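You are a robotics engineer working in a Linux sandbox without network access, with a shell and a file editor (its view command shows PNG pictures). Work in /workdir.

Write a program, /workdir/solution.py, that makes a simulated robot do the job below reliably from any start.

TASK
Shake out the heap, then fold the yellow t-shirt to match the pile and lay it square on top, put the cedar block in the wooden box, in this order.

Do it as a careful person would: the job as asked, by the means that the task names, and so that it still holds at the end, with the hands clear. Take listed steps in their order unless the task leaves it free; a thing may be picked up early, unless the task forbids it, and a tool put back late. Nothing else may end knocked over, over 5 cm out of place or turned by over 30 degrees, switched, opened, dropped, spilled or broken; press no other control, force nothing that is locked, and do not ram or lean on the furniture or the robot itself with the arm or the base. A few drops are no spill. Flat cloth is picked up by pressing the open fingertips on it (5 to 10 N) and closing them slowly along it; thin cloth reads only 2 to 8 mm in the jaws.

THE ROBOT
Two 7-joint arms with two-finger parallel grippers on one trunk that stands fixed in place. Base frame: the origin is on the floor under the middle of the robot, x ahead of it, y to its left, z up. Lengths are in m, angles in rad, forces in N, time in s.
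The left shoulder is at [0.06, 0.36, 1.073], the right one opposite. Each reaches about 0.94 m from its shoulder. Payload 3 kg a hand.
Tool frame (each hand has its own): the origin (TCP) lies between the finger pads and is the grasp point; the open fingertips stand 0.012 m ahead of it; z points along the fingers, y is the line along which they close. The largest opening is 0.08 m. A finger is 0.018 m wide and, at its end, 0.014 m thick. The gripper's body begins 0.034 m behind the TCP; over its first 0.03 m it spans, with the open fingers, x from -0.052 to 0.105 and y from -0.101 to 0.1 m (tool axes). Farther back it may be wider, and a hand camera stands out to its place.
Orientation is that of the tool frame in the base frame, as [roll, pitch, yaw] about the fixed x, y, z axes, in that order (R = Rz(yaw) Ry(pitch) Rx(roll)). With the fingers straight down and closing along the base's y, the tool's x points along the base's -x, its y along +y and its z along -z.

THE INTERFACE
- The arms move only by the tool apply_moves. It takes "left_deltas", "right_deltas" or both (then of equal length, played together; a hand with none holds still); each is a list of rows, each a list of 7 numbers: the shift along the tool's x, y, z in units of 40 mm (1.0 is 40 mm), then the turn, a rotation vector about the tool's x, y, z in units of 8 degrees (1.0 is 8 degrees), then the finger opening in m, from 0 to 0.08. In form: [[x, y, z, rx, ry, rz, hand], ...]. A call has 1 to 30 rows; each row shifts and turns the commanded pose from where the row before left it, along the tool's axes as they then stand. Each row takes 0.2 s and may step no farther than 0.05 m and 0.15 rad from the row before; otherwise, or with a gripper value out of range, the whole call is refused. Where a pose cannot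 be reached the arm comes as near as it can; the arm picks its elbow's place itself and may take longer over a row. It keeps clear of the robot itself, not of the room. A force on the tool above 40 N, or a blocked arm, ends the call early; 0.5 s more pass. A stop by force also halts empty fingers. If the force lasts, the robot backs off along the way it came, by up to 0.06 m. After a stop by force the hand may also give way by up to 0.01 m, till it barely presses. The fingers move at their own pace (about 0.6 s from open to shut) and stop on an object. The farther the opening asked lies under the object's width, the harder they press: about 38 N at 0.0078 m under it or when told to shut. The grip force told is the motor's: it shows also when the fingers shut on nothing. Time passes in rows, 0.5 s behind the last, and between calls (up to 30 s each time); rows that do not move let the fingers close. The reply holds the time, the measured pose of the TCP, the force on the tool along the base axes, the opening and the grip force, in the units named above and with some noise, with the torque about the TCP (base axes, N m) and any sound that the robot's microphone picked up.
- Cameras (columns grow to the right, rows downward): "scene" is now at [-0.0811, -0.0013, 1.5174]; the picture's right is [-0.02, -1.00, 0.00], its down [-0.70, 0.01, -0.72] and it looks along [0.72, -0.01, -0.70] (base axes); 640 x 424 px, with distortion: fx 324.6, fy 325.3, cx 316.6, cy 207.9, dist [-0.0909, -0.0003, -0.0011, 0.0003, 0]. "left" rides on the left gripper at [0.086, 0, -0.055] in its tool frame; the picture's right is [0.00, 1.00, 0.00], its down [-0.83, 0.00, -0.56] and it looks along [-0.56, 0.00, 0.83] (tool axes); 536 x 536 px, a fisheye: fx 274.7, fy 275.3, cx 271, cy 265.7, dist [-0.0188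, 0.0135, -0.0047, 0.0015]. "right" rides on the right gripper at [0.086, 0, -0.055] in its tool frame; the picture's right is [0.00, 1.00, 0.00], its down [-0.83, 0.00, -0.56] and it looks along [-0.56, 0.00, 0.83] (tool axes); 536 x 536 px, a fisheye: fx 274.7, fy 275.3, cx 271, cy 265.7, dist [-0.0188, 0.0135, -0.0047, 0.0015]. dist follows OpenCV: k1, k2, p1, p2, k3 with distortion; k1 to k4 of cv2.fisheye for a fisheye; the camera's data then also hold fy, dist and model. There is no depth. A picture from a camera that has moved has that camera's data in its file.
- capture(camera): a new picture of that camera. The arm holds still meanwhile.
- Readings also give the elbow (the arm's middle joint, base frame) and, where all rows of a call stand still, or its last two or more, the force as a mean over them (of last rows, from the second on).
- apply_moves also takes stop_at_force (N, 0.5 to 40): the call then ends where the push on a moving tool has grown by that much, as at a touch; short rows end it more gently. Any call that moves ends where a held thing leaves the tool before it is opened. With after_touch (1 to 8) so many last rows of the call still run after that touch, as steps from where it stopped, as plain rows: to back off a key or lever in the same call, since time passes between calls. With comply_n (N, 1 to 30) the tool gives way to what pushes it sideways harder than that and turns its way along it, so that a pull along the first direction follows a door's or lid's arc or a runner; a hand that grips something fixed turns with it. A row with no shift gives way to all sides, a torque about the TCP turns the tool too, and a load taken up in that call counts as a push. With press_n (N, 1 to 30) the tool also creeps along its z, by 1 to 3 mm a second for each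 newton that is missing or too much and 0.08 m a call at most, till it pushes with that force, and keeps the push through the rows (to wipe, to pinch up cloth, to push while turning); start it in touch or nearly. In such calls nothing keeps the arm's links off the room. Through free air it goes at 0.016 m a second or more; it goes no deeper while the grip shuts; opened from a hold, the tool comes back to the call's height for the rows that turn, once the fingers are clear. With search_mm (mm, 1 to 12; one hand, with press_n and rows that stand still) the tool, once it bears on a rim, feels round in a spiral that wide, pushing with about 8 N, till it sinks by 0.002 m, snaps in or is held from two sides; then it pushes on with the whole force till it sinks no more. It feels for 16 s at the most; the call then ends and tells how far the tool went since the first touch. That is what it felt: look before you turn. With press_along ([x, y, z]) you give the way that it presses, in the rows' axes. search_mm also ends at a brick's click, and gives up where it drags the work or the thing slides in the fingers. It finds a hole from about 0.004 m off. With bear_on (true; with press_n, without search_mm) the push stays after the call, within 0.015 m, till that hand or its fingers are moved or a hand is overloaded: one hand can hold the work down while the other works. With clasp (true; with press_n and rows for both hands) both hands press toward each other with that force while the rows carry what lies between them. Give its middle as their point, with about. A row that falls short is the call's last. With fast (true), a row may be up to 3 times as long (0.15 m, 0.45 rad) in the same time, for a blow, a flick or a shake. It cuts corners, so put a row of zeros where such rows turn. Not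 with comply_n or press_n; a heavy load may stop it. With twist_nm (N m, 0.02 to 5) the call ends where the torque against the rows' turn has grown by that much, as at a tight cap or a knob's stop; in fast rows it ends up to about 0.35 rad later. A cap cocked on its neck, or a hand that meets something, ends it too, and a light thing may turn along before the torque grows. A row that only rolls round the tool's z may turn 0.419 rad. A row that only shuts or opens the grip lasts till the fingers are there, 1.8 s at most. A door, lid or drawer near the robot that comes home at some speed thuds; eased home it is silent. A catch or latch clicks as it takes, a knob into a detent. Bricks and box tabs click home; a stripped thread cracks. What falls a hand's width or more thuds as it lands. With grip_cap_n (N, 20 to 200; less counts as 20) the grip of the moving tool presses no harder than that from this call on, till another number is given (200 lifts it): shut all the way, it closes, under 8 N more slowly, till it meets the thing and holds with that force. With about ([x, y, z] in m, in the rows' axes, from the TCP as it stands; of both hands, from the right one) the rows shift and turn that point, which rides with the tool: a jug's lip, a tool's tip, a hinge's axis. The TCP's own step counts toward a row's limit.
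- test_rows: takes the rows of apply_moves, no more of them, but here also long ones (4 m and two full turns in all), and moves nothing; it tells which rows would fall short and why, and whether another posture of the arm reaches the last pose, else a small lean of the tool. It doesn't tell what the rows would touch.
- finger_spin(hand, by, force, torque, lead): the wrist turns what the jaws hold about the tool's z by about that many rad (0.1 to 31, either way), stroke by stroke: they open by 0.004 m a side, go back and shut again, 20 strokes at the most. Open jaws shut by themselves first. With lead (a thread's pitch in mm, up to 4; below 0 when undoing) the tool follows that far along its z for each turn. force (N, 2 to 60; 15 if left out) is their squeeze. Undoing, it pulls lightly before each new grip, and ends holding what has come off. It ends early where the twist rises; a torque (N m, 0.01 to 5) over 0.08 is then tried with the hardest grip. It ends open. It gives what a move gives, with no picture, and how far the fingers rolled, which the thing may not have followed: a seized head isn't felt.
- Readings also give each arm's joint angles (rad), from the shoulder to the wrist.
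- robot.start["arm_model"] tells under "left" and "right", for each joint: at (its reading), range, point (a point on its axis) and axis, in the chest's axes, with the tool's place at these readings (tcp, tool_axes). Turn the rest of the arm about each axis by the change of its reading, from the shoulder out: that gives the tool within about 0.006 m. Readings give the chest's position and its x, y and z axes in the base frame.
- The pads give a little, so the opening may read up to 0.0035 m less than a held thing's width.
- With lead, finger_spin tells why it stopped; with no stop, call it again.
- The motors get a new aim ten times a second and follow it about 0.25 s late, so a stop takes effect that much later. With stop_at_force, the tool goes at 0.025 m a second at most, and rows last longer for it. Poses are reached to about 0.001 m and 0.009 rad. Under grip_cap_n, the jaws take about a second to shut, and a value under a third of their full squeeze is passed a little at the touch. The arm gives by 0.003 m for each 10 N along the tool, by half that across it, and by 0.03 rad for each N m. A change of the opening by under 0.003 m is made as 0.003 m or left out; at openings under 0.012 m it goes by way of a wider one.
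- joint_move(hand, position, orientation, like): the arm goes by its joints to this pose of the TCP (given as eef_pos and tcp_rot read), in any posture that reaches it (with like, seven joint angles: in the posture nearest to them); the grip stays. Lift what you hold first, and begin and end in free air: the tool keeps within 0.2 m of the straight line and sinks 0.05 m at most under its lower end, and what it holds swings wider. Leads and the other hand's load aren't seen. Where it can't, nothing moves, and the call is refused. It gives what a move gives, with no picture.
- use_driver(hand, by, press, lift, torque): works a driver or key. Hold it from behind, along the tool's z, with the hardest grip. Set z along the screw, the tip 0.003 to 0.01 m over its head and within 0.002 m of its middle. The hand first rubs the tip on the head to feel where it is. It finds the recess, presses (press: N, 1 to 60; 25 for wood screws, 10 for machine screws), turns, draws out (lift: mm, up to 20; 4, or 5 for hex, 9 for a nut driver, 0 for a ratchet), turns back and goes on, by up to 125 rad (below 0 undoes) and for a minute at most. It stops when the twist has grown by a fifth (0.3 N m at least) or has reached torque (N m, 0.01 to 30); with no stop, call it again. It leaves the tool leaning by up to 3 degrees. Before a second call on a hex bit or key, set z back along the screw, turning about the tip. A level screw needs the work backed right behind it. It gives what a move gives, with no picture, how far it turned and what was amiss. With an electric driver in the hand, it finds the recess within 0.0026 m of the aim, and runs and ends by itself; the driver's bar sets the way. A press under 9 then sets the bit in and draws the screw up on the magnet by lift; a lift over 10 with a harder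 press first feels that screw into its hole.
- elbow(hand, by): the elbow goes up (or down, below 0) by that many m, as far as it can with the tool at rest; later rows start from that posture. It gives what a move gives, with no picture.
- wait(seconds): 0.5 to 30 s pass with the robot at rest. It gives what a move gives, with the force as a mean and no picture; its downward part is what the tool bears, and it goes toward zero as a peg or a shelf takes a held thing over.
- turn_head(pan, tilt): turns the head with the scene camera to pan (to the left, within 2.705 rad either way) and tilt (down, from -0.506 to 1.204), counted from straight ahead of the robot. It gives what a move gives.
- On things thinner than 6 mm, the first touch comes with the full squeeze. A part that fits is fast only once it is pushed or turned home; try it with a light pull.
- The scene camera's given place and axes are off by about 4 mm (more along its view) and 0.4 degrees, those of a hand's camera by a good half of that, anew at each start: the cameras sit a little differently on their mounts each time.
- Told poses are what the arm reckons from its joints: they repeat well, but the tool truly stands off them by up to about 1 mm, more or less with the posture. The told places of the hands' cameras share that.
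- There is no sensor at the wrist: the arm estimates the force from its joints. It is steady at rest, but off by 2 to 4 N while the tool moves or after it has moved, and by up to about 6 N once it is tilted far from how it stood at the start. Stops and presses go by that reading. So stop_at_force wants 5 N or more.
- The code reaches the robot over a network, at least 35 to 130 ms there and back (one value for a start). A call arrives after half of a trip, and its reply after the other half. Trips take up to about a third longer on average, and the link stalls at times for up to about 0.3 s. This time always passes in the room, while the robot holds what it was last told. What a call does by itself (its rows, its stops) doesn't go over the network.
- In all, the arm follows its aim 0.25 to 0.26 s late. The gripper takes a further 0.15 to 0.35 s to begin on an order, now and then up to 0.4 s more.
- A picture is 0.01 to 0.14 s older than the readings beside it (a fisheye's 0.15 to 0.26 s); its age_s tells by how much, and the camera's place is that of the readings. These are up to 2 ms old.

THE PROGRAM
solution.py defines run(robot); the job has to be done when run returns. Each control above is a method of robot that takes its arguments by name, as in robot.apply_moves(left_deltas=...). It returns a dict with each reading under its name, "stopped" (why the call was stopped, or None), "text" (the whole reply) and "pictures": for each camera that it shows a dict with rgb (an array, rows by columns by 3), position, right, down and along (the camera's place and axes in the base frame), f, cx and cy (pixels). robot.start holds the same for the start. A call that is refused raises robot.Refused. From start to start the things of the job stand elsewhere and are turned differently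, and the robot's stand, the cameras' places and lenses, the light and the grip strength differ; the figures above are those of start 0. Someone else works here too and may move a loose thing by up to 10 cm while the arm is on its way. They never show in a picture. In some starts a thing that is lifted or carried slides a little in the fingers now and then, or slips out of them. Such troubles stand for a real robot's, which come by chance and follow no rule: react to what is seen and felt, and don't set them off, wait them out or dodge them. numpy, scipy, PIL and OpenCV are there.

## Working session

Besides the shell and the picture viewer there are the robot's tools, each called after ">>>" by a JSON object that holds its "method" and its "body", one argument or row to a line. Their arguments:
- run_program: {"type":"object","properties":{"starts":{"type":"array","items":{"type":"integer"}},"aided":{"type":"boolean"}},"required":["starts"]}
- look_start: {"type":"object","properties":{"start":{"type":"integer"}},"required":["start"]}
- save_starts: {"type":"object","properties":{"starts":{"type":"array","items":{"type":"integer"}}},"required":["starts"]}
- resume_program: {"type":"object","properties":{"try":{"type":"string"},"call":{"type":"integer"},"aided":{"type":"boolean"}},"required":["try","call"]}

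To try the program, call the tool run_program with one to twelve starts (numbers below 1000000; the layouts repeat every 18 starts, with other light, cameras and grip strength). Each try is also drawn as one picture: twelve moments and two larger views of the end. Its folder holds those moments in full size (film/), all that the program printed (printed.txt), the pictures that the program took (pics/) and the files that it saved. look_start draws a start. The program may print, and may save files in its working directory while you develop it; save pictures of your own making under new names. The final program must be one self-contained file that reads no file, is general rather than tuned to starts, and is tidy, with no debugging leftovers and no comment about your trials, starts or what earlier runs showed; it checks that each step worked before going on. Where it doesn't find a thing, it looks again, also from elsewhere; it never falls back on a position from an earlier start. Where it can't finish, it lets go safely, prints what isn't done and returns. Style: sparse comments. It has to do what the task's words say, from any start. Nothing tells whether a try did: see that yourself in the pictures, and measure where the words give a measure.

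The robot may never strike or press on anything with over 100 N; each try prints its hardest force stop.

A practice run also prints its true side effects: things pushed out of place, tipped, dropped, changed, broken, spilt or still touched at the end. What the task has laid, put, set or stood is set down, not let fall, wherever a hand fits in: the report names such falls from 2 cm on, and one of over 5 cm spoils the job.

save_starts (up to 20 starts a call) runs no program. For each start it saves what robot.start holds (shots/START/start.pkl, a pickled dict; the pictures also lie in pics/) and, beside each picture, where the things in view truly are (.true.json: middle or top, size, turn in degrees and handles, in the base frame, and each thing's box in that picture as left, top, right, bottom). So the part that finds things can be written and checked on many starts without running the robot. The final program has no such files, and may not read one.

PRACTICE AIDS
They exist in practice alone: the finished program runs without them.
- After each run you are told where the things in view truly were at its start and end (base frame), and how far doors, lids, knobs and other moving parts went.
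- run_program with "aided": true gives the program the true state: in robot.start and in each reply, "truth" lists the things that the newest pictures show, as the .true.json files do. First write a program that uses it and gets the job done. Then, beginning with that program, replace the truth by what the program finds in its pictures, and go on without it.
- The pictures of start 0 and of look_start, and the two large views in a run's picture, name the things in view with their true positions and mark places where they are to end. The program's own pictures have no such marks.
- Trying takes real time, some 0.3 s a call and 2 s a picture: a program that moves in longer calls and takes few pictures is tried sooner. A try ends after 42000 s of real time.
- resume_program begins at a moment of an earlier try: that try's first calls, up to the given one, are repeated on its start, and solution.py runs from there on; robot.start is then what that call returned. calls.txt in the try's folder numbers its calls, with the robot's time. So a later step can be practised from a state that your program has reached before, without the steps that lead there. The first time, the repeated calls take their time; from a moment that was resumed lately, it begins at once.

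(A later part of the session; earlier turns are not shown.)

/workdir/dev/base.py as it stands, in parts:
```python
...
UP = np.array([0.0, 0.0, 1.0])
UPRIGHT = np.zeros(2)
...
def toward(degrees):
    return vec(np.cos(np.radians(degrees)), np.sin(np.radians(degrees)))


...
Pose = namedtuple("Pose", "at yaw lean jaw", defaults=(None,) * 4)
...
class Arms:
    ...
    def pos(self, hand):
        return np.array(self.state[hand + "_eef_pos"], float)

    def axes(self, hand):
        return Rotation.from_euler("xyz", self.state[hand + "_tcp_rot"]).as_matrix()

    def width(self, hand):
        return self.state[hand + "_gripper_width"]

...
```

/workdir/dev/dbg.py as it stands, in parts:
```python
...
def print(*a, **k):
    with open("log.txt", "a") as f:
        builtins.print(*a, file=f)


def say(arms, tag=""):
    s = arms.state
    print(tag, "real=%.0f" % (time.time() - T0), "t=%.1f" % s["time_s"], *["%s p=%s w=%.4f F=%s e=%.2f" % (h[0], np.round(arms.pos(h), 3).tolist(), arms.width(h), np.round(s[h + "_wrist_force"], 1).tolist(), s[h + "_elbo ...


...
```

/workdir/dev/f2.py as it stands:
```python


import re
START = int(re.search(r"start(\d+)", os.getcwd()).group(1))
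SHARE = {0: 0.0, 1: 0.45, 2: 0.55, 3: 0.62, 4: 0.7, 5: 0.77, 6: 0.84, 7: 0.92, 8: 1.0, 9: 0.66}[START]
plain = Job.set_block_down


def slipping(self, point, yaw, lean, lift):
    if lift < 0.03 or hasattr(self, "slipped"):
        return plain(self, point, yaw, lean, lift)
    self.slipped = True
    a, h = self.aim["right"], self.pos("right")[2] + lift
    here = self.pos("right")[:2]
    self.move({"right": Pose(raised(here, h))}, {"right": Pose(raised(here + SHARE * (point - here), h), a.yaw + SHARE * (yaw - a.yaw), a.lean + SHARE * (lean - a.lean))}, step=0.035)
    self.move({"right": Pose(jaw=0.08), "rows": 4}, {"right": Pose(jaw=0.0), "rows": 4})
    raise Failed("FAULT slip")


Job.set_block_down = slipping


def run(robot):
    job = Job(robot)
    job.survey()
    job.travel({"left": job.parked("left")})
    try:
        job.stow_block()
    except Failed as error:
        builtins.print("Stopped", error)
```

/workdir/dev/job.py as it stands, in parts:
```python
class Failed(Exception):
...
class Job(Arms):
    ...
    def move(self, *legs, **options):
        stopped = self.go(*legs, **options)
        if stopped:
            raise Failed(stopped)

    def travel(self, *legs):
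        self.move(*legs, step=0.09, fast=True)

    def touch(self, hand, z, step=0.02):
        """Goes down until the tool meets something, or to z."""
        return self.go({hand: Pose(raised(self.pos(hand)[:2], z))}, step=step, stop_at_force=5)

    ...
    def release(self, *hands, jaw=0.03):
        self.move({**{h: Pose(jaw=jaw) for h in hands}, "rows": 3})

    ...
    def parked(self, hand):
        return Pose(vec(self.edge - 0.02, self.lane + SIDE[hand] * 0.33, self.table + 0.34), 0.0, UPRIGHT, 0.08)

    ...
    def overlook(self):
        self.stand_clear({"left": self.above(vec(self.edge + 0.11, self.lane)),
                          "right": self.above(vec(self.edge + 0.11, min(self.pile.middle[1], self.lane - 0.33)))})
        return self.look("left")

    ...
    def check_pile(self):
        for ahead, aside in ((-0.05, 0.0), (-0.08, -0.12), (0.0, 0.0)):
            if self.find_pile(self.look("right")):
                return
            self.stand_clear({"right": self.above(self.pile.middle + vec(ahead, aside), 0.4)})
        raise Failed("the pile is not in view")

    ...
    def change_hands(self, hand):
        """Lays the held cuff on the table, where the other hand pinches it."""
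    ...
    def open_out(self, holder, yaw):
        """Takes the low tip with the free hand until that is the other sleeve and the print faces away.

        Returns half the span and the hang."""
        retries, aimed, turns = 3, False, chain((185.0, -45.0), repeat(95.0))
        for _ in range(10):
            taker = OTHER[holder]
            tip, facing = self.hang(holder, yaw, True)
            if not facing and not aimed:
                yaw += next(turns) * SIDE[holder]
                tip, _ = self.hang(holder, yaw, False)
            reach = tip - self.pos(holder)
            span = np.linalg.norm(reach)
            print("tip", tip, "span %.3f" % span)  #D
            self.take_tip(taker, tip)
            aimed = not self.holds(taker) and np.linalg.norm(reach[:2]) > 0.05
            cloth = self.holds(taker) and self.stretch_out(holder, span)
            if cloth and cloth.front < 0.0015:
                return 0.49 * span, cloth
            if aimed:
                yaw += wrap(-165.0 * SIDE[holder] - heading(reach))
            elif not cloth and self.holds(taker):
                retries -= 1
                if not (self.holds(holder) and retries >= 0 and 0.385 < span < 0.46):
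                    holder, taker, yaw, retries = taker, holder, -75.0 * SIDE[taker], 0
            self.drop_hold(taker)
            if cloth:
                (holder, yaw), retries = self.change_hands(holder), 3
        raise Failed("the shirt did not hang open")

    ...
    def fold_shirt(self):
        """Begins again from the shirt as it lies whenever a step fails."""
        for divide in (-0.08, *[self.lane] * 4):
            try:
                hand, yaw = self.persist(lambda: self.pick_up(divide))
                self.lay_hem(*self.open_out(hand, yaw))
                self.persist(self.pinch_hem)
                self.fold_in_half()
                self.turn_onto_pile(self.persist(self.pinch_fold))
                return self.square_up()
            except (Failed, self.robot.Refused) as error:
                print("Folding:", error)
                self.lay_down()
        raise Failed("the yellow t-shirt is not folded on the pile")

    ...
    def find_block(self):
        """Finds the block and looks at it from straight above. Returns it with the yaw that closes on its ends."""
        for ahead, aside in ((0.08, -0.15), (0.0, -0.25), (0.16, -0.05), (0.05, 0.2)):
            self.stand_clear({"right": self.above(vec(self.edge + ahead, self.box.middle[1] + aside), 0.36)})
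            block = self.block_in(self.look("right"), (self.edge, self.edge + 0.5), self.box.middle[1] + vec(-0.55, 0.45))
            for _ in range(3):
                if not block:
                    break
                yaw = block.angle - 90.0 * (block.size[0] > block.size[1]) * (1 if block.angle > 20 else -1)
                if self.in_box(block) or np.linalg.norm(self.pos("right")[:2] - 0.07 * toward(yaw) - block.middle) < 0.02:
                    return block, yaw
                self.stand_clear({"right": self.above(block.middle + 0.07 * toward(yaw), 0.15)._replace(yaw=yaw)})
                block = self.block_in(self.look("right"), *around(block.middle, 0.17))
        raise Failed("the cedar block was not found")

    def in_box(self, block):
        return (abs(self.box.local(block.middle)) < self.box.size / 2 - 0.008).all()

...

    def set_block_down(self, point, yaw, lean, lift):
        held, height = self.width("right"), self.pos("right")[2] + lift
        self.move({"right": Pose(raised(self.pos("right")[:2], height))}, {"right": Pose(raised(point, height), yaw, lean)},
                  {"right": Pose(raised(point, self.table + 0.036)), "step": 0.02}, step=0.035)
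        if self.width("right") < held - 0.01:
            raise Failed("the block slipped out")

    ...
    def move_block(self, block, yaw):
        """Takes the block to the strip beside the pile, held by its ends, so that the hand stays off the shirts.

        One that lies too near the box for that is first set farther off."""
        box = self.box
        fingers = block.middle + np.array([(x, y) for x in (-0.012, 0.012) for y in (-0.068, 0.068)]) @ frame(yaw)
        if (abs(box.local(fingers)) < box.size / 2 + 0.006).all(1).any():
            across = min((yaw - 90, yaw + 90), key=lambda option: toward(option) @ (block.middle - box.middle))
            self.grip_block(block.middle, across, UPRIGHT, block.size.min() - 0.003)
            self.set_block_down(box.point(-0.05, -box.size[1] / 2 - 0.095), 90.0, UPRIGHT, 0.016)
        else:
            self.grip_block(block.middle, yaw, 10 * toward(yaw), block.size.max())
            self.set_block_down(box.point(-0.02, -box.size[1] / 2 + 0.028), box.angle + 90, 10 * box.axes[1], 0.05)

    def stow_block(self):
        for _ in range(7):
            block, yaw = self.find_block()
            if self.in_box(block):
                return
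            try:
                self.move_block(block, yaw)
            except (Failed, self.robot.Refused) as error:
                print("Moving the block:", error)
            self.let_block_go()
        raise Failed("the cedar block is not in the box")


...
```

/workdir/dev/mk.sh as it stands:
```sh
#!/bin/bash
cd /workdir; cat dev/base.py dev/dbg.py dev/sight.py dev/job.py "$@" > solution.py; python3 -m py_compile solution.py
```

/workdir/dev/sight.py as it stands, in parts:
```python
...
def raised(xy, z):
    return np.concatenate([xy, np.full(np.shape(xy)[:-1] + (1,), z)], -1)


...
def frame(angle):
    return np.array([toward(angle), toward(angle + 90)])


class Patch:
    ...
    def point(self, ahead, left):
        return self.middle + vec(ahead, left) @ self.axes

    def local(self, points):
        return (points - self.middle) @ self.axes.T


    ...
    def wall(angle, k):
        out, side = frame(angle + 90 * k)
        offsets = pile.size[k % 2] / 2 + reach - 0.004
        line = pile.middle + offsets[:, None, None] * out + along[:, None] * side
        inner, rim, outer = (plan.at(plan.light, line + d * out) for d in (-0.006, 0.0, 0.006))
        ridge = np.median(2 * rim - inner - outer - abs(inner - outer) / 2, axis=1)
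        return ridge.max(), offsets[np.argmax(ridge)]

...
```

View /workdir/pics/a.png

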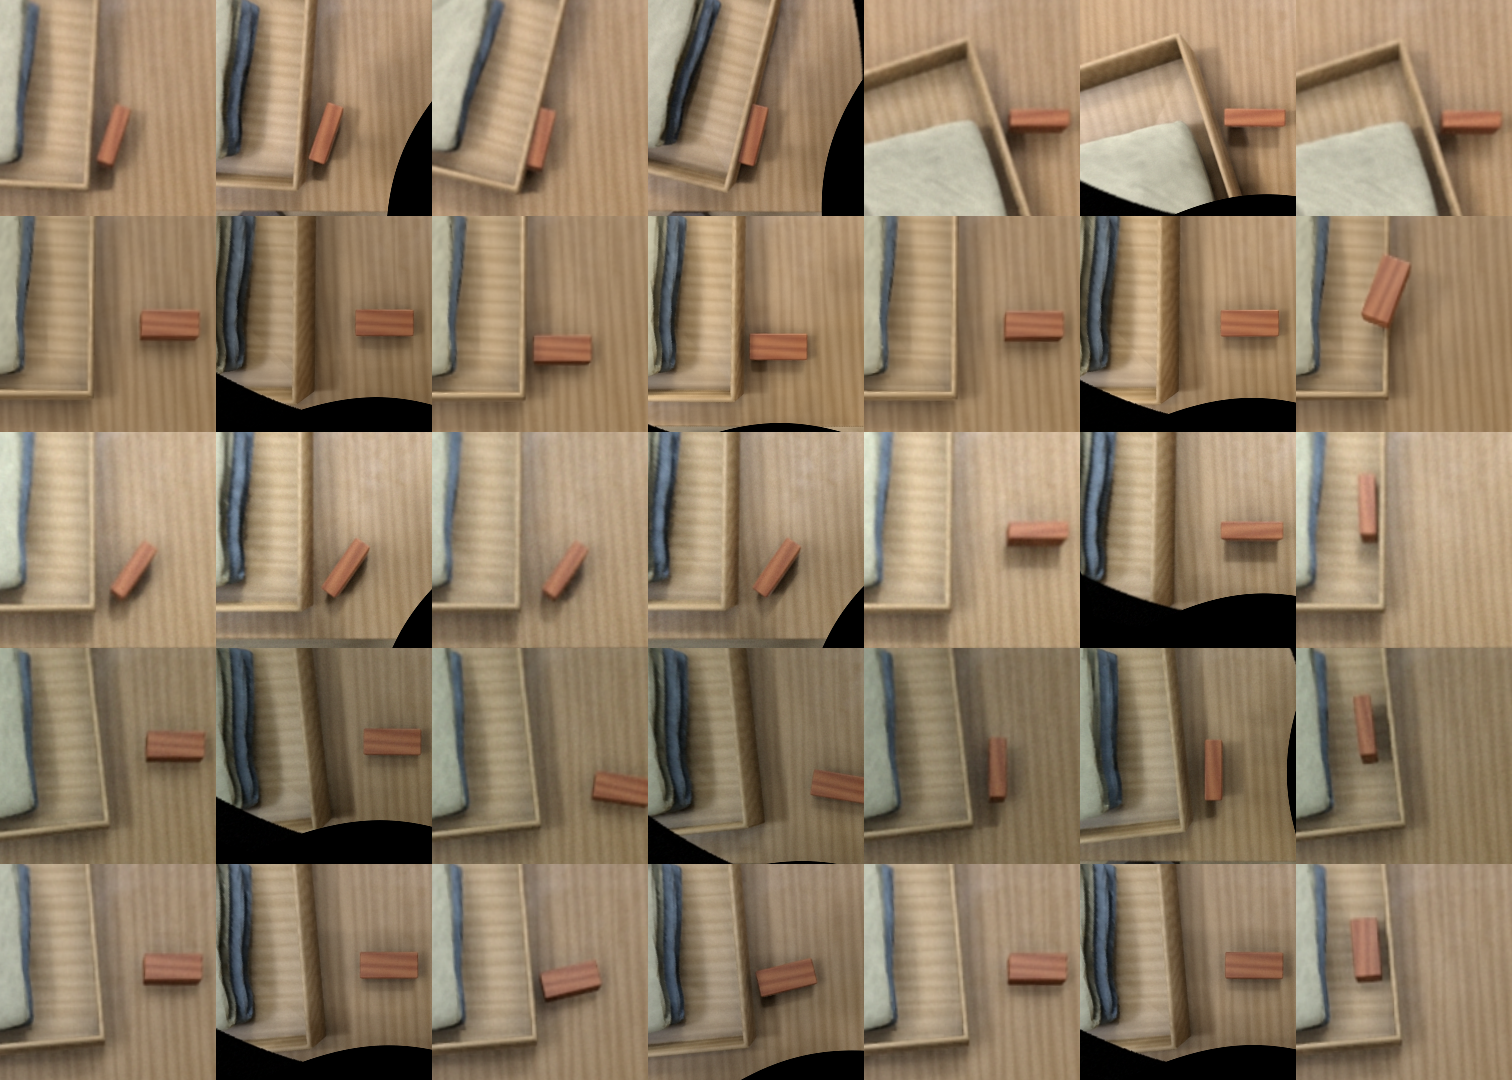

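```bash
cd /workdir; python3 - <<'E'
def sub(path, old, new):
    s = open(path).read(); assert s.count(old) == 1, (s.count(old), old); open(path, 'w').write(s.replace(old, new))
J = 'dev/job.py'
sub(J, "retries, aimed, turns = 3, False,", "retries, aimed, turns = 5, False,")
sub(J, "        for _ in range(10):\n            taker", "        for _ in range(12):\n            taker")
sub(J, "self.change_hands(holder), 3", "self.change_hands(holder), 5")
sub(J, "for divide in (-0.08, *[self.lane] * 4):", "for divide in (-0.08, *[self.lane] * 3):")
sub(J, "yaw = block.angle - 90.0 * (block.size[0] > block.size[1]) * (1 if block.angle > 20 else -1)", "yaw = block.angle + 90.0 * (block.size[0] > block.size[1])")
s = open(J).read(); a = s.index("    def in_box(self, block):"); b = s.index("    def set_block_down(")
sub(J, s[a:b], '''    def off_box(self, points):
        """How far points lie outside the middle line of the box's wall."""
        return (abs(self.box.local(points)) - self.box.size / 2).max(-1)

    def in_box(self, block):
        return self.off_box(block.middle) < -0.008

    def room(self, grip):
        """How far the open fingers, all between them and the low side of a leaning hand stay from the box."""
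        points = [(x, y * (grip.jaw / 2 + 0.028)) for x in (-0.011, 0.011) for y in np.linspace(-1, 1, 9)]
        if grip.lean.any():
            points += [(-0.105, -0.05), (-0.105, 0.05)]
        return self.off_box(grip.at + np.array(points) @ frame(grip.yaw)).min()

    def grip_block(self, grip, width, level):
        """Comes down round the block, a little aside if a finger lands on it."""
        self.move({"right": grip._replace(at=raised(grip.at, level + 0.075))}, step=0.07, fast=True)
        for aside in (0.0, 0.005, -0.005):
            self.move({"right": Pose(raised(grip.at + aside * toward(grip.yaw + 90), level + 0.05))}, step=0.02)
            if not self.touch("right", level + 0.019, 0.003) or self.pos("right")[2] < level + 0.024:
                self.move({"right": Pose(jaw=0.0)})
                say(self, "block grip")  #D
                if abs(self.width("right") - width) < 0.01:
                    return
                self.release("right", jaw=grip.jaw)
                break
            say(self, "finger on block")  #D
            self.move({"right": Pose(self.pos("right") + 0.012 * UP)})
        self.move({"right": Pose(self.pos("right") + 0.04 * UP)})
        raise Failed("the block was missed")

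''')
s = open(J).read(); a = s.index("        box = self.box\n        fingers ="); b = s.index("    def stow_block(")
sub(J, s[a:b], '''        box, (width, length) = self.box, np.sort(block.size)
        across = min((yaw - 90, yaw + 90), key=lambda option: toward(option) @ (block.middle - box.middle))
        by_ends = [Pose(block.middle - shift * toward(yaw), yaw + turn, 10 * toward(yaw + turn), 0.08)
                   for shift in (0.0, 0.008) for turn in (0.0, -8.0, 8.0, -15.0, 15.0)]
        by_sides = [Pose(block.middle - shift * toward(across), across, UPRIGHT, width + 0.02) for shift in (0.0, 0.012, 0.024)]
        on_rim = self.off_box(block.middle) < 0.008
        grip = by_ends[0] if on_rim else max([by_ends[0], *by_sides, *by_ends], key=lambda option: min(self.room(option), 0.007))
        print("grip", grip, "room %.3f" % self.room(grip), on_rim)  #D
        if grip.lean.any():
            self.grip_block(grip, length, self.table + 0.036 * on_rim)
            self.set_block_down(box.point(-0.02, -box.size[1] / 2 + 0.028), box.angle + 90, 10 * box.axes[1], 0.05)
        else:
            self.grip_block(grip, width - 0.003, self.table)
            gap = 0.095 + np.linalg.norm(grip.at - block.middle)
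            self.set_block_down(box.point(-0.05, -box.size[1] / 2 - gap), 90.0, UPRIGHT, 0.016)

''')
sub(J, "        for _ in range(7):\n            block, yaw", "        for _ in range(9):\n            block, yaw")
F='dev/f2.py'
sub(F, "SHARE = {0: 0.0, 1: 0.45, 2: 0.55, 3: 0.62, 4: 0.7, 5: 0.77, 6: 0.84, 7: 0.92, 8: 1.0, 9: 0.66}[START]",
 "SHARE = {0: 0.72, 1: 0.45, 2: 0.68, 3: 0.74, 4: 0.7, 5: 0.77, 6: 0.78, 7: 0.7, 8: 0.76, 9: 0.73, 10: 0.6, 11: 0.8}[START]")
sub(F, '''    job.travel({"left": job.parked("left")})
''', '''    job.table = 0.73
    job.overlook()
    job.check_pile()
    job.travel({"left": job.parked("left")})
''')
E
dev/mk.sh dev/f2.py
```

```text
(no output)
```

>>> {"method": "run_program", "body": {
  "starts": [0,1,2,3,4,5,6,7,8,9,10,11],
  "aided": true
}}

```text
start 0: the program ran to its end; ended at 46 s after 35 calls; force stops 0; side effects: none; picture: runs/029_start0/film.png
truly, at the start (base frame, m): yellow t-shirt middle [0.699, 0.277, 0.762], its own corners (two of the hem, then the upper outer ends) [[0.695, 0.356, 0.731], [0.704, 0.284, 0.731], [0.601, 0.228, 0.731], [0.776, 0.332, 0.731]], the middle of its top edge [0.677, 0.193, 0.735], 20% lying open; cedar block middle [0.63, -0.443, 0.74], turned -76.0 degrees; wooden box top [0.72, -0.215, 0.735], turned -94.0 degrees; folded green t-shirt middle [0.716, -0.181, 0.766], turned -92.0 degrees; wooden box middle [0.72, -0.215, 0.75], turned -94.0 degrees; folded blue t-shirt middle [0.726, -0.192, 0.745], turned -95.0 degrees; pink basket middle [0.763, 0.581, 0.772], turned 14.0 degrees
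truly, at the end (base frame, m): yellow t-shirt middle [0.699, 0.277, 0.762], its own corners (two of the hem, then the upper outer ends) [[0.695, 0.356, 0.731], [0.704, 0.284, 0.731], [0.601, 0.228, 0.731], [0.776, 0.332, 0.731]], the middle of its top edge [0.677, 0.193, 0.735], 20% lying open; cedar block middle [0.692, -0.318, 0.745], turned -4.0 degrees; wooden box top [0.72, -0.215, 0.735], turned -94.0 degrees; folded green t-shirt middle [0.716, -0.181, 0.766], turned -92.0 degrees; wooden box middle [0.72, -0.215, 0.75], turned -94.0 degrees; folded blue t-shirt middle [0.726, -0.192, 0.745], turned -95.0 degrees; pink basket middle [0.763, 0.581, 0.772], turned 14.0 degrees

start 1: the program ran to its end; ended at 63 s after 47 calls; force stops 0; side effects: none; picture: runs/029_start1/film.png
truly, at the start (base frame, m): yellow t-shirt middle [0.799, 0.177, 0.762], its own corners (two of the hem, then the upper outer ends) [[0.795, 0.256, 0.731], [0.804, 0.184, 0.731], [0.701, 0.128, 0.731], [0.876, 0.232, 0.731]], the middle of its top edge [0.777, 0.093, 0.735], 20% lying open; cedar block middle [0.712, -0.528, 0.74], turned -97.0 degrees; wooden box top [0.825, -0.31, 0.735], turned -90.0 degrees; folded green t-shirt middle [0.818, -0.277, 0.766], turned -89.0 degrees; folded blue t-shirt middle [0.829, -0.284, 0.745], turned -91.0 degrees; wooden box middle [0.825, -0.31, 0.75], turned -90.0 degrees
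truly, at the end (base frame, m): yellow t-shirt middle [0.799, 0.177, 0.762], its own corners (two of the hem, then the upper outer ends) [[0.795, 0.256, 0.731], [0.804, 0.184, 0.731], [0.701, 0.128, 0.731], [0.876, 0.232, 0.731]], the middle of its top edge [0.777, 0.093, 0.735], 20% lying open; cedar block middle [0.804, -0.42, 0.745], turned 0.0 degrees; wooden box top [0.825, -0.31, 0.735], turned -90.0 degrees; folded green t-shirt middle [0.818, -0.277, 0.766], turned -89.0 degrees; wooden box middle [0.825, -0.31, 0.75], turned -90.0 degrees; folded blue t-shirt middle [0.829, -0.284, 0.745], turned -91.0 degrees; pink basket middle [0.873, 0.497, 0.772], turned 8.0 degrees

start 2: the program ran to its end; ended at 61 s after 45 calls; force stops 0; side effects: none; picture: runs/029_start2/film.png
truly, at the start (base frame, m): yellow t-shirt middle [0.731, 0.183, 0.762], its own corners (two of the hem, then the upper outer ends) [[0.735, 0.104, 0.731], [0.726, 0.176, 0.731], [0.829, 0.232, 0.731], [0.654, 0.128, 0.731]], the middle of its top edge [0.753, 0.267, 0.735], 21% lying open; cedar block middle [0.67, -0.542, 0.74], turned -70.0 degrees; wooden box top [0.775, -0.31, 0.735], turned -90.0 degrees; folded green t-shirt middle [0.768, -0.277, 0.766], turned -89.0 degrees; folded blue t-shirt middle [0.779, -0.284, 0.745], turned -91.0 degrees; wooden box middle [0.775, -0.31, 0.75], turned -90.0 degrees
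truly, at the end (base frame, m): yellow t-shirt middle [0.731, 0.183, 0.762], its own corners (two of the hem, then the upper outer ends) [[0.735, 0.104, 0.731], [0.726, 0.176, 0.731], [0.829, 0.232, 0.731], [0.654, 0.128, 0.731]], the middle of its top edge [0.753, 0.267, 0.735], 21% lying open; cedar block middle [0.757, -0.418, 0.745], turned 0.0 degrees; wooden box top [0.775, -0.31, 0.735], turned -90.0 degrees; folded green t-shirt middle [0.768, -0.277, 0.766], turned -89.0 degrees; pink basket middle [0.788, 0.464, 0.772], turned -1.0 degrees; wooden box middle [0.775, -0.31, 0.75], turned -90.0 degrees; folded blue t-shirt middle [0.779, -0.284, 0.745], turned -91.0 degrees

start 3: the program ran to its end; ended at 68 s after 47 calls; force stops 0; side effects: none; picture: runs/029_start3/film.png
truly, at the start (base frame, m): yellow t-shirt middle [0.699, 0.177, 0.762], its own corners (two of the hem, then the upper outer ends) [[0.695, 0.256, 0.731], [0.704, 0.184, 0.731], [0.601, 0.128, 0.731], [0.776, 0.232, 0.731]], the middle of its top edge [0.677, 0.093, 0.735], 20% lying open; cedar block middle [0.59, -0.517, 0.74], turned -92.0 degrees; wooden box top [0.719, -0.307, 0.735], turned -84.0 degrees; folded green t-shirt middle [0.709, -0.274, 0.766], turned -82.0 degrees; wooden box middle [0.719, -0.307, 0.75], turned -84.0 degrees; folded blue t-shirt middle [0.722, -0.276, 0.745], turned -85.0 degrees
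truly, at the end (base frame, m): yellow t-shirt middle [0.699, 0.177, 0.762], its own corners (two of the hem, then the upper outer ends) [[0.695, 0.256, 0.731], [0.704, 0.184, 0.731], [0.601, 0.128, 0.731], [0.776, 0.232, 0.731]], the middle of its top edge [0.677, 0.093, 0.735], 20% lying open; cedar block middle [0.71, -0.414, 0.745], turned 7.0 degrees; wooden box top [0.719, -0.307, 0.735], turned -84.0 degrees; folded green t-shirt middle [0.709, -0.274, 0.766], turned -82.0 degrees; wooden box middle [0.719, -0.307, 0.75], turned -84.0 degrees; folded blue t-shirt middle [0.722, -0.276, 0.745], turned -85.0 degrees; pink basket middle [0.776, 0.505, 0.772], turned -2.0 degrees

start 4: the program ran to its end; ended at 50 s after 38 calls; force stops 0; side effects: none; picture: runs/029_start4/film.png
truly, at the start (base frame, m): yellow t-shirt middle [0.681, 0.183, 0.762], its own corners (two of the hem, then the upper outer ends) [[0.685, 0.104, 0.731], [0.676, 0.176, 0.731], [0.779, 0.232, 0.731], [0.604, 0.128, 0.731]], the middle of its top edge [0.703, 0.267, 0.735], 21% lying open; cedar block middle [0.608, -0.529, 0.74], turned -85.0 degrees; wooden box top [0.728, -0.31, 0.735], turned -93.0 degrees; folded green t-shirt middle [0.723, -0.276, 0.766], turned -92.0 degrees; wooden box middle [0.728, -0.31, 0.75], turned -93.0 degrees; folded blue t-shirt middle [0.733, -0.287, 0.745], turned -95.0 degrees
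truly, at the end (base frame, m): yellow t-shirt middle [0.681, 0.183, 0.762], its own corners (two of the hem, then the upper outer ends) [[0.685, 0.104, 0.731], [0.676, 0.176, 0.731], [0.779, 0.232, 0.731], [0.604, 0.128, 0.731]], the middle of its top edge [0.703, 0.267, 0.735], 21% lying open; cedar block middle [0.7, -0.416, 0.745], turned -2.0 degrees; wooden box top [0.728, -0.31, 0.735], turned -93.0 degrees; pink basket middle [0.719, 0.481, 0.772], turned -2.0 degrees; folded green t-shirt middle [0.723, -0.276, 0.766], turned -92.0 degrees; wooden box middle [0.728, -0.31, 0.75], turned -93.0 degrees; folded blue t-shirt middle [0.733, -0.287, 0.745], turned -95.0 degrees

start 5: the program ran to its end; ended at 154 s after 118 calls; force stops 0; side effects: none; picture: runs/029_start5/film.png
truly, at the start (base frame, m): yellow t-shirt middle [0.731, 0.233, 0.762], its own corners (two of the hem, then the upper outer ends) [[0.735, 0.154, 0.731], [0.726, 0.226, 0.731], [0.829, 0.282, 0.731], [0.654, 0.178, 0.731]], the middle of its top edge [0.753, 0.317, 0.735], 21% lying open; cedar block middle [0.676, -0.468, 0.74], turned -72.0 degrees; wooden box top [0.775, -0.259, 0.735], turned -90.0 degrees; folded green t-shirt middle [0.768, -0.225, 0.766], turned -89.0 degrees; wooden box middle [0.775, -0.259, 0.75], turned -90.0 degrees; folded blue t-shirt middle [0.779, -0.233, 0.745], turned -92.0 degrees
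truly, at the end (base frame, m): yellow t-shirt middle [0.731, 0.233, 0.762], its own corners (two of the hem, then the upper outer ends) [[0.735, 0.154, 0.731], [0.726, 0.226, 0.731], [0.829, 0.282, 0.731], [0.654, 0.178, 0.731]], the middle of its top edge [0.753, 0.317, 0.735], 21% lying open; cedar block middle [0.747, -0.397, 0.78], turned -22.0 degrees; wooden box top [0.775, -0.259, 0.735], turned -90.0 degrees; wooden box middle [0.775, -0.259, 0.75], turned -90.0 degrees; folded green t-shirt middle [0.768, -0.225, 0.766], turned -89.0 degrees; folded blue t-shirt middle [0.779, -0.233, 0.745], turned -92.0 degrees; pink basket middle [0.796, 0.532, 0.772], turned -1.0 degrees
Stopped the cedar block is not in the box

start 6: the program ran to its end; ended at 76 s after 59 calls; force stops 0; side effects: none; picture: runs/029_start6/film.png
truly, at the start (base frame, m): yellow t-shirt middle [0.681, 0.133, 0.762], its own corners (two of the hem, then the upper outer ends) [[0.685, 0.054, 0.731], [0.676, 0.126, 0.731], [0.779, 0.182, 0.731], [0.604, 0.078, 0.731]], the middle of its top edge [0.703, 0.217, 0.735], 21% lying open; cedar block middle [0.611, -0.578, 0.74], turned -91.0 degrees; wooden box top [0.708, -0.361, 0.735], turned -94.0 degrees; folded green t-shirt middle [0.704, -0.328, 0.766], turned -92.0 degrees
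truly, at the end (base frame, m): yellow t-shirt middle [0.681, 0.133, 0.762], its own corners (two of the hem, then the upper outer ends) [[0.685, 0.054, 0.731], [0.676, 0.126, 0.731], [0.779, 0.182, 0.731], [0.604, 0.078, 0.731]], the middle of its top edge [0.703, 0.217, 0.735], 21% lying open; cedar block middle [0.679, -0.465, 0.751], turned -4.0 degrees; wooden box top [0.708, -0.361, 0.735], turned -94.0 degrees; folded green t-shirt middle [0.704, -0.328, 0.766], turned -92.0 degrees; wooden box middle [0.708, -0.361, 0.75], turned -94.0 degrees; pink basket middle [0.743, 0.43, 0.772], turned 0.0 degrees; folded blue t-shirt middle [0.714, -0.339, 0.745], turned -95.0 degrees

start 7: the program ran to its end; ended at 64 s after 47 calls; force stops 0; side effects: none; picture: runs/029_start7/film.png
truly, at the start (base frame, m): yellow t-shirt middle [0.681, 0.183, 0.762], its own corners (two of the hem, then the upper outer ends) [[0.685, 0.104, 0.731], [0.676, 0.176, 0.731], [0.779, 0.232, 0.731], [0.604, 0.128, 0.731]], the middle of its top edge [0.703, 0.267, 0.735], 21% lying open; cedar block middle [0.623, -0.519, 0.74], turned -79.0 degrees; wooden box top [0.741, -0.306, 0.735], turned -85.0 degrees; folded green t-shirt middle [0.732, -0.273, 0.766], turned -84.0 degrees; folded blue t-shirt middle [0.745, -0.276, 0.745], turned -86.0 degrees; pink basket middle [0.728, 0.477, 0.772], turned 7.0 degrees; wooden box middle [0.741, -0.306, 0.75], turned -85.0 degrees
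truly, at the end (base frame, m): yellow t-shirt middle [0.681, 0.183, 0.762], its own corners (two of the hem, then the upper outer ends) [[0.685, 0.104, 0.731], [0.676, 0.176, 0.731], [0.779, 0.232, 0.731], [0.604, 0.128, 0.731]], the middle of its top edge [0.703, 0.267, 0.735], 21% lying open; cedar block middle [0.73, -0.416, 0.745], turned 6.0 degrees; wooden box top [0.741, -0.306, 0.735], turned -85.0 degrees; pink basket middle [0.728, 0.477, 0.772], turned 7.0 degrees; folded green t-shirt middle [0.732, -0.273, 0.766], turned -84.0 degrees; wooden box middle [0.741, -0.306, 0.75], turned -85.0 degrees; folded blue t-shirt middle [0.745, -0.276, 0.745], turned -86.0 degrees

start 8: the program ran to its end; ended at 63 s after 47 calls; force stops 0; side effects: none; picture: runs/029_start8/film.png
truly, at the start (base frame, m): yellow t-shirt middle [0.699, 0.177, 0.762], its own corners (two of the hem, then the upper outer ends) [[0.695, 0.256, 0.731], [0.704, 0.184, 0.731], [0.601, 0.128, 0.731], [0.776, 0.232, 0.731]], the middle of its top edge [0.677, 0.093, 0.735], 20% lying open; cedar block middle [0.596, -0.544, 0.74], turned -96.0 degrees; wooden box top [0.722, -0.309, 0.735], turned -87.0 degrees; folded green t-shirt middle [0.713, -0.276, 0.766], turned -86.0 degrees; folded blue t-shirt middle [0.727, -0.281, 0.745], turned -88.0 degrees; wooden box middle [0.722, -0.309, 0.75], turned -87.0 degrees; pink basket middle [0.761, 0.472, 0.772], turned 13.0 degrees
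truly, at the end (base frame, m): yellow t-shirt middle [0.699, 0.177, 0.762], its own corners (two of the hem, then the upper outer ends) [[0.695, 0.256, 0.731], [0.704, 0.184, 0.731], [0.601, 0.128, 0.731], [0.776, 0.232, 0.731]], the middle of its top edge [0.677, 0.093, 0.735], 20% lying open; cedar block middle [0.71, -0.41, 0.745], turned 3.0 degrees; wooden box top [0.722, -0.309, 0.735], turned -87.0 degrees; folded green t-shirt middle [0.713, -0.276, 0.766], turned -86.0 degrees; wooden box middle [0.722, -0.309, 0.75], turned -87.0 degrees; folded blue t-shirt middle [0.727, -0.281, 0.745], turned -88.0 degrees; pink basket middle [0.761, 0.472, 0.772], turned 13.0 degrees

start 9: the program ran to its end; ended at 61 s after 47 calls; force stops 0; side effects: none; picture: runs/029_start9/film.png
truly, at the start (base frame, m): yellow t-shirt middle [0.699, 0.177, 0.762], its own corners (two of the hem, then the upper outer ends) [[0.695, 0.256, 0.731], [0.704, 0.184, 0.731], [0.601, 0.128, 0.731], [0.776, 0.232, 0.731]], the middle of its top edge [0.677, 0.093, 0.735], 20% lying open; cedar block middle [0.591, -0.546, 0.74], turned -73.0 degrees; wooden box top [0.768, -0.312, 0.735], turned -92.0 degrees; folded green t-shirt middle [0.763, -0.278, 0.766], turned -91.0 degrees; pink basket middle [0.754, 0.484, 0.772], turned -9.0 degrees; folded blue t-shirt middle [0.773, -0.288, 0.745], turned -94.0 degrees; wooden box middle [0.768, -0.312, 0.75], turned -92.0 degrees
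truly, at the end (base frame, m): yellow t-shirt middle [0.699, 0.177, 0.762], its own corners (two of the hem, then the upper outer ends) [[0.695, 0.256, 0.731], [0.704, 0.184, 0.731], [0.601, 0.128, 0.731], [0.776, 0.232, 0.731]], the middle of its top edge [0.677, 0.093, 0.735], 20% lying open; cedar block middle [0.744, -0.419, 0.745], turned 0.0 degrees; wooden box top [0.768, -0.312, 0.735], turned -92.0 degrees; folded green t-shirt middle [0.763, -0.278, 0.766], turned -91.0 degrees; pink basket middle [0.754, 0.484, 0.772], turned -9.0 degrees; wooden box middle [0.768, -0.312, 0.75], turned -92.0 degrees; folded blue t-shirt middle [0.773, -0.288, 0.745], turned -94.0 degrees

start 10: the program ran to its end; ended at 45 s after 36 calls; force stops 0; side effects: cedar block was let fall 2 cm into its place; picture: runs/029_start10/film.png
truly, at the start (base frame, m): yellow t-shirt middle [0.699, 0.077, 0.762], its own corners (two of the hem, then the upper outer ends) [[0.695, 0.156, 0.731], [0.704, 0.084, 0.731], [0.601, 0.028, 0.731], [0.776, 0.132, 0.731]], the middle of its top edge [0.677, -0.007, 0.735], 20% lying open; cedar block middle [0.591, -0.577, 0.74], turned -109.0 degrees; wooden box top [0.798, -0.409, 0.735], turned -97.0 degrees; folded green t-shirt middle [0.795, -0.375, 0.766], turned -96.0 degrees; folded blue t-shirt middle [0.805, -0.389, 0.745], turned -98.0 degrees; wooden box middle [0.798, -0.409, 0.75], turned -97.0 degrees
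truly, at the end (base frame, m): yellow t-shirt middle [0.699, 0.077, 0.762], its own corners (two of the hem, then the upper outer ends) [[0.695, 0.156, 0.731], [0.704, 0.084, 0.731], [0.601, 0.028, 0.731], [0.776, 0.132, 0.731]], the middle of its top edge [0.677, -0.007, 0.735], 20% lying open; cedar block middle [0.709, -0.51, 0.751], turned -9.0 degrees; wooden box top [0.798, -0.409, 0.735], turned -97.0 degrees; folded green t-shirt middle [0.795, -0.375, 0.766], turned -96.0 degrees; pink basket middle [0.778, 0.375, 0.772], turned -8.0 degrees; wooden box middle [0.798, -0.409, 0.75], turned -97.0 degrees; folded blue t-shirt middle [0.805, -0.389, 0.745], turned -98.0 degrees

start 11: the program ran to its end; ended at 63 s after 48 calls; force stops 0; side effects: none; picture: runs/029_start11/film.png
truly, at the start (base frame, m): yellow t-shirt middle [0.681, 0.133, 0.762], its own corners (two of the hem, then the upper outer ends) [[0.685, 0.054, 0.731], [0.676, 0.126, 0.731], [0.779, 0.182, 0.731], [0.604, 0.078, 0.731]], the middle of its top edge [0.703, 0.217, 0.735], 21% lying open; cedar block middle [0.599, -0.555, 0.74], turned -88.0 degrees; wooden box top [0.728, -0.362, 0.735], turned -89.0 degrees; folded green t-shirt middle [0.721, -0.329, 0.766], turned -88.0 degrees; folded blue t-shirt middle [0.732, -0.336, 0.745], turned -91.0 degrees; wooden box middle [0.728, -0.362, 0.75], turned -89.0 degrees
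truly, at the end (base frame, m): yellow t-shirt middle [0.681, 0.133, 0.762], its own corners (two of the hem, then the upper outer ends) [[0.685, 0.054, 0.731], [0.676, 0.126, 0.731], [0.779, 0.182, 0.731], [0.604, 0.078, 0.731]], the middle of its top edge [0.703, 0.217, 0.735], 21% lying open; cedar block middle [0.707, -0.478, 0.751], turned -1.0 degrees; wooden box top [0.728, -0.362, 0.735], turned -89.0 degrees; folded green t-shirt middle [0.721, -0.329, 0.766], turned -88.0 degrees; wooden box middle [0.728, -0.362, 0.75], turned -89.0 degrees; folded blue t-shirt middle [0.732, -0.336, 0.745], turned -91.0 degrees; pink basket middle [0.756, 0.427, 0.772], turned -6.0 degrees
```

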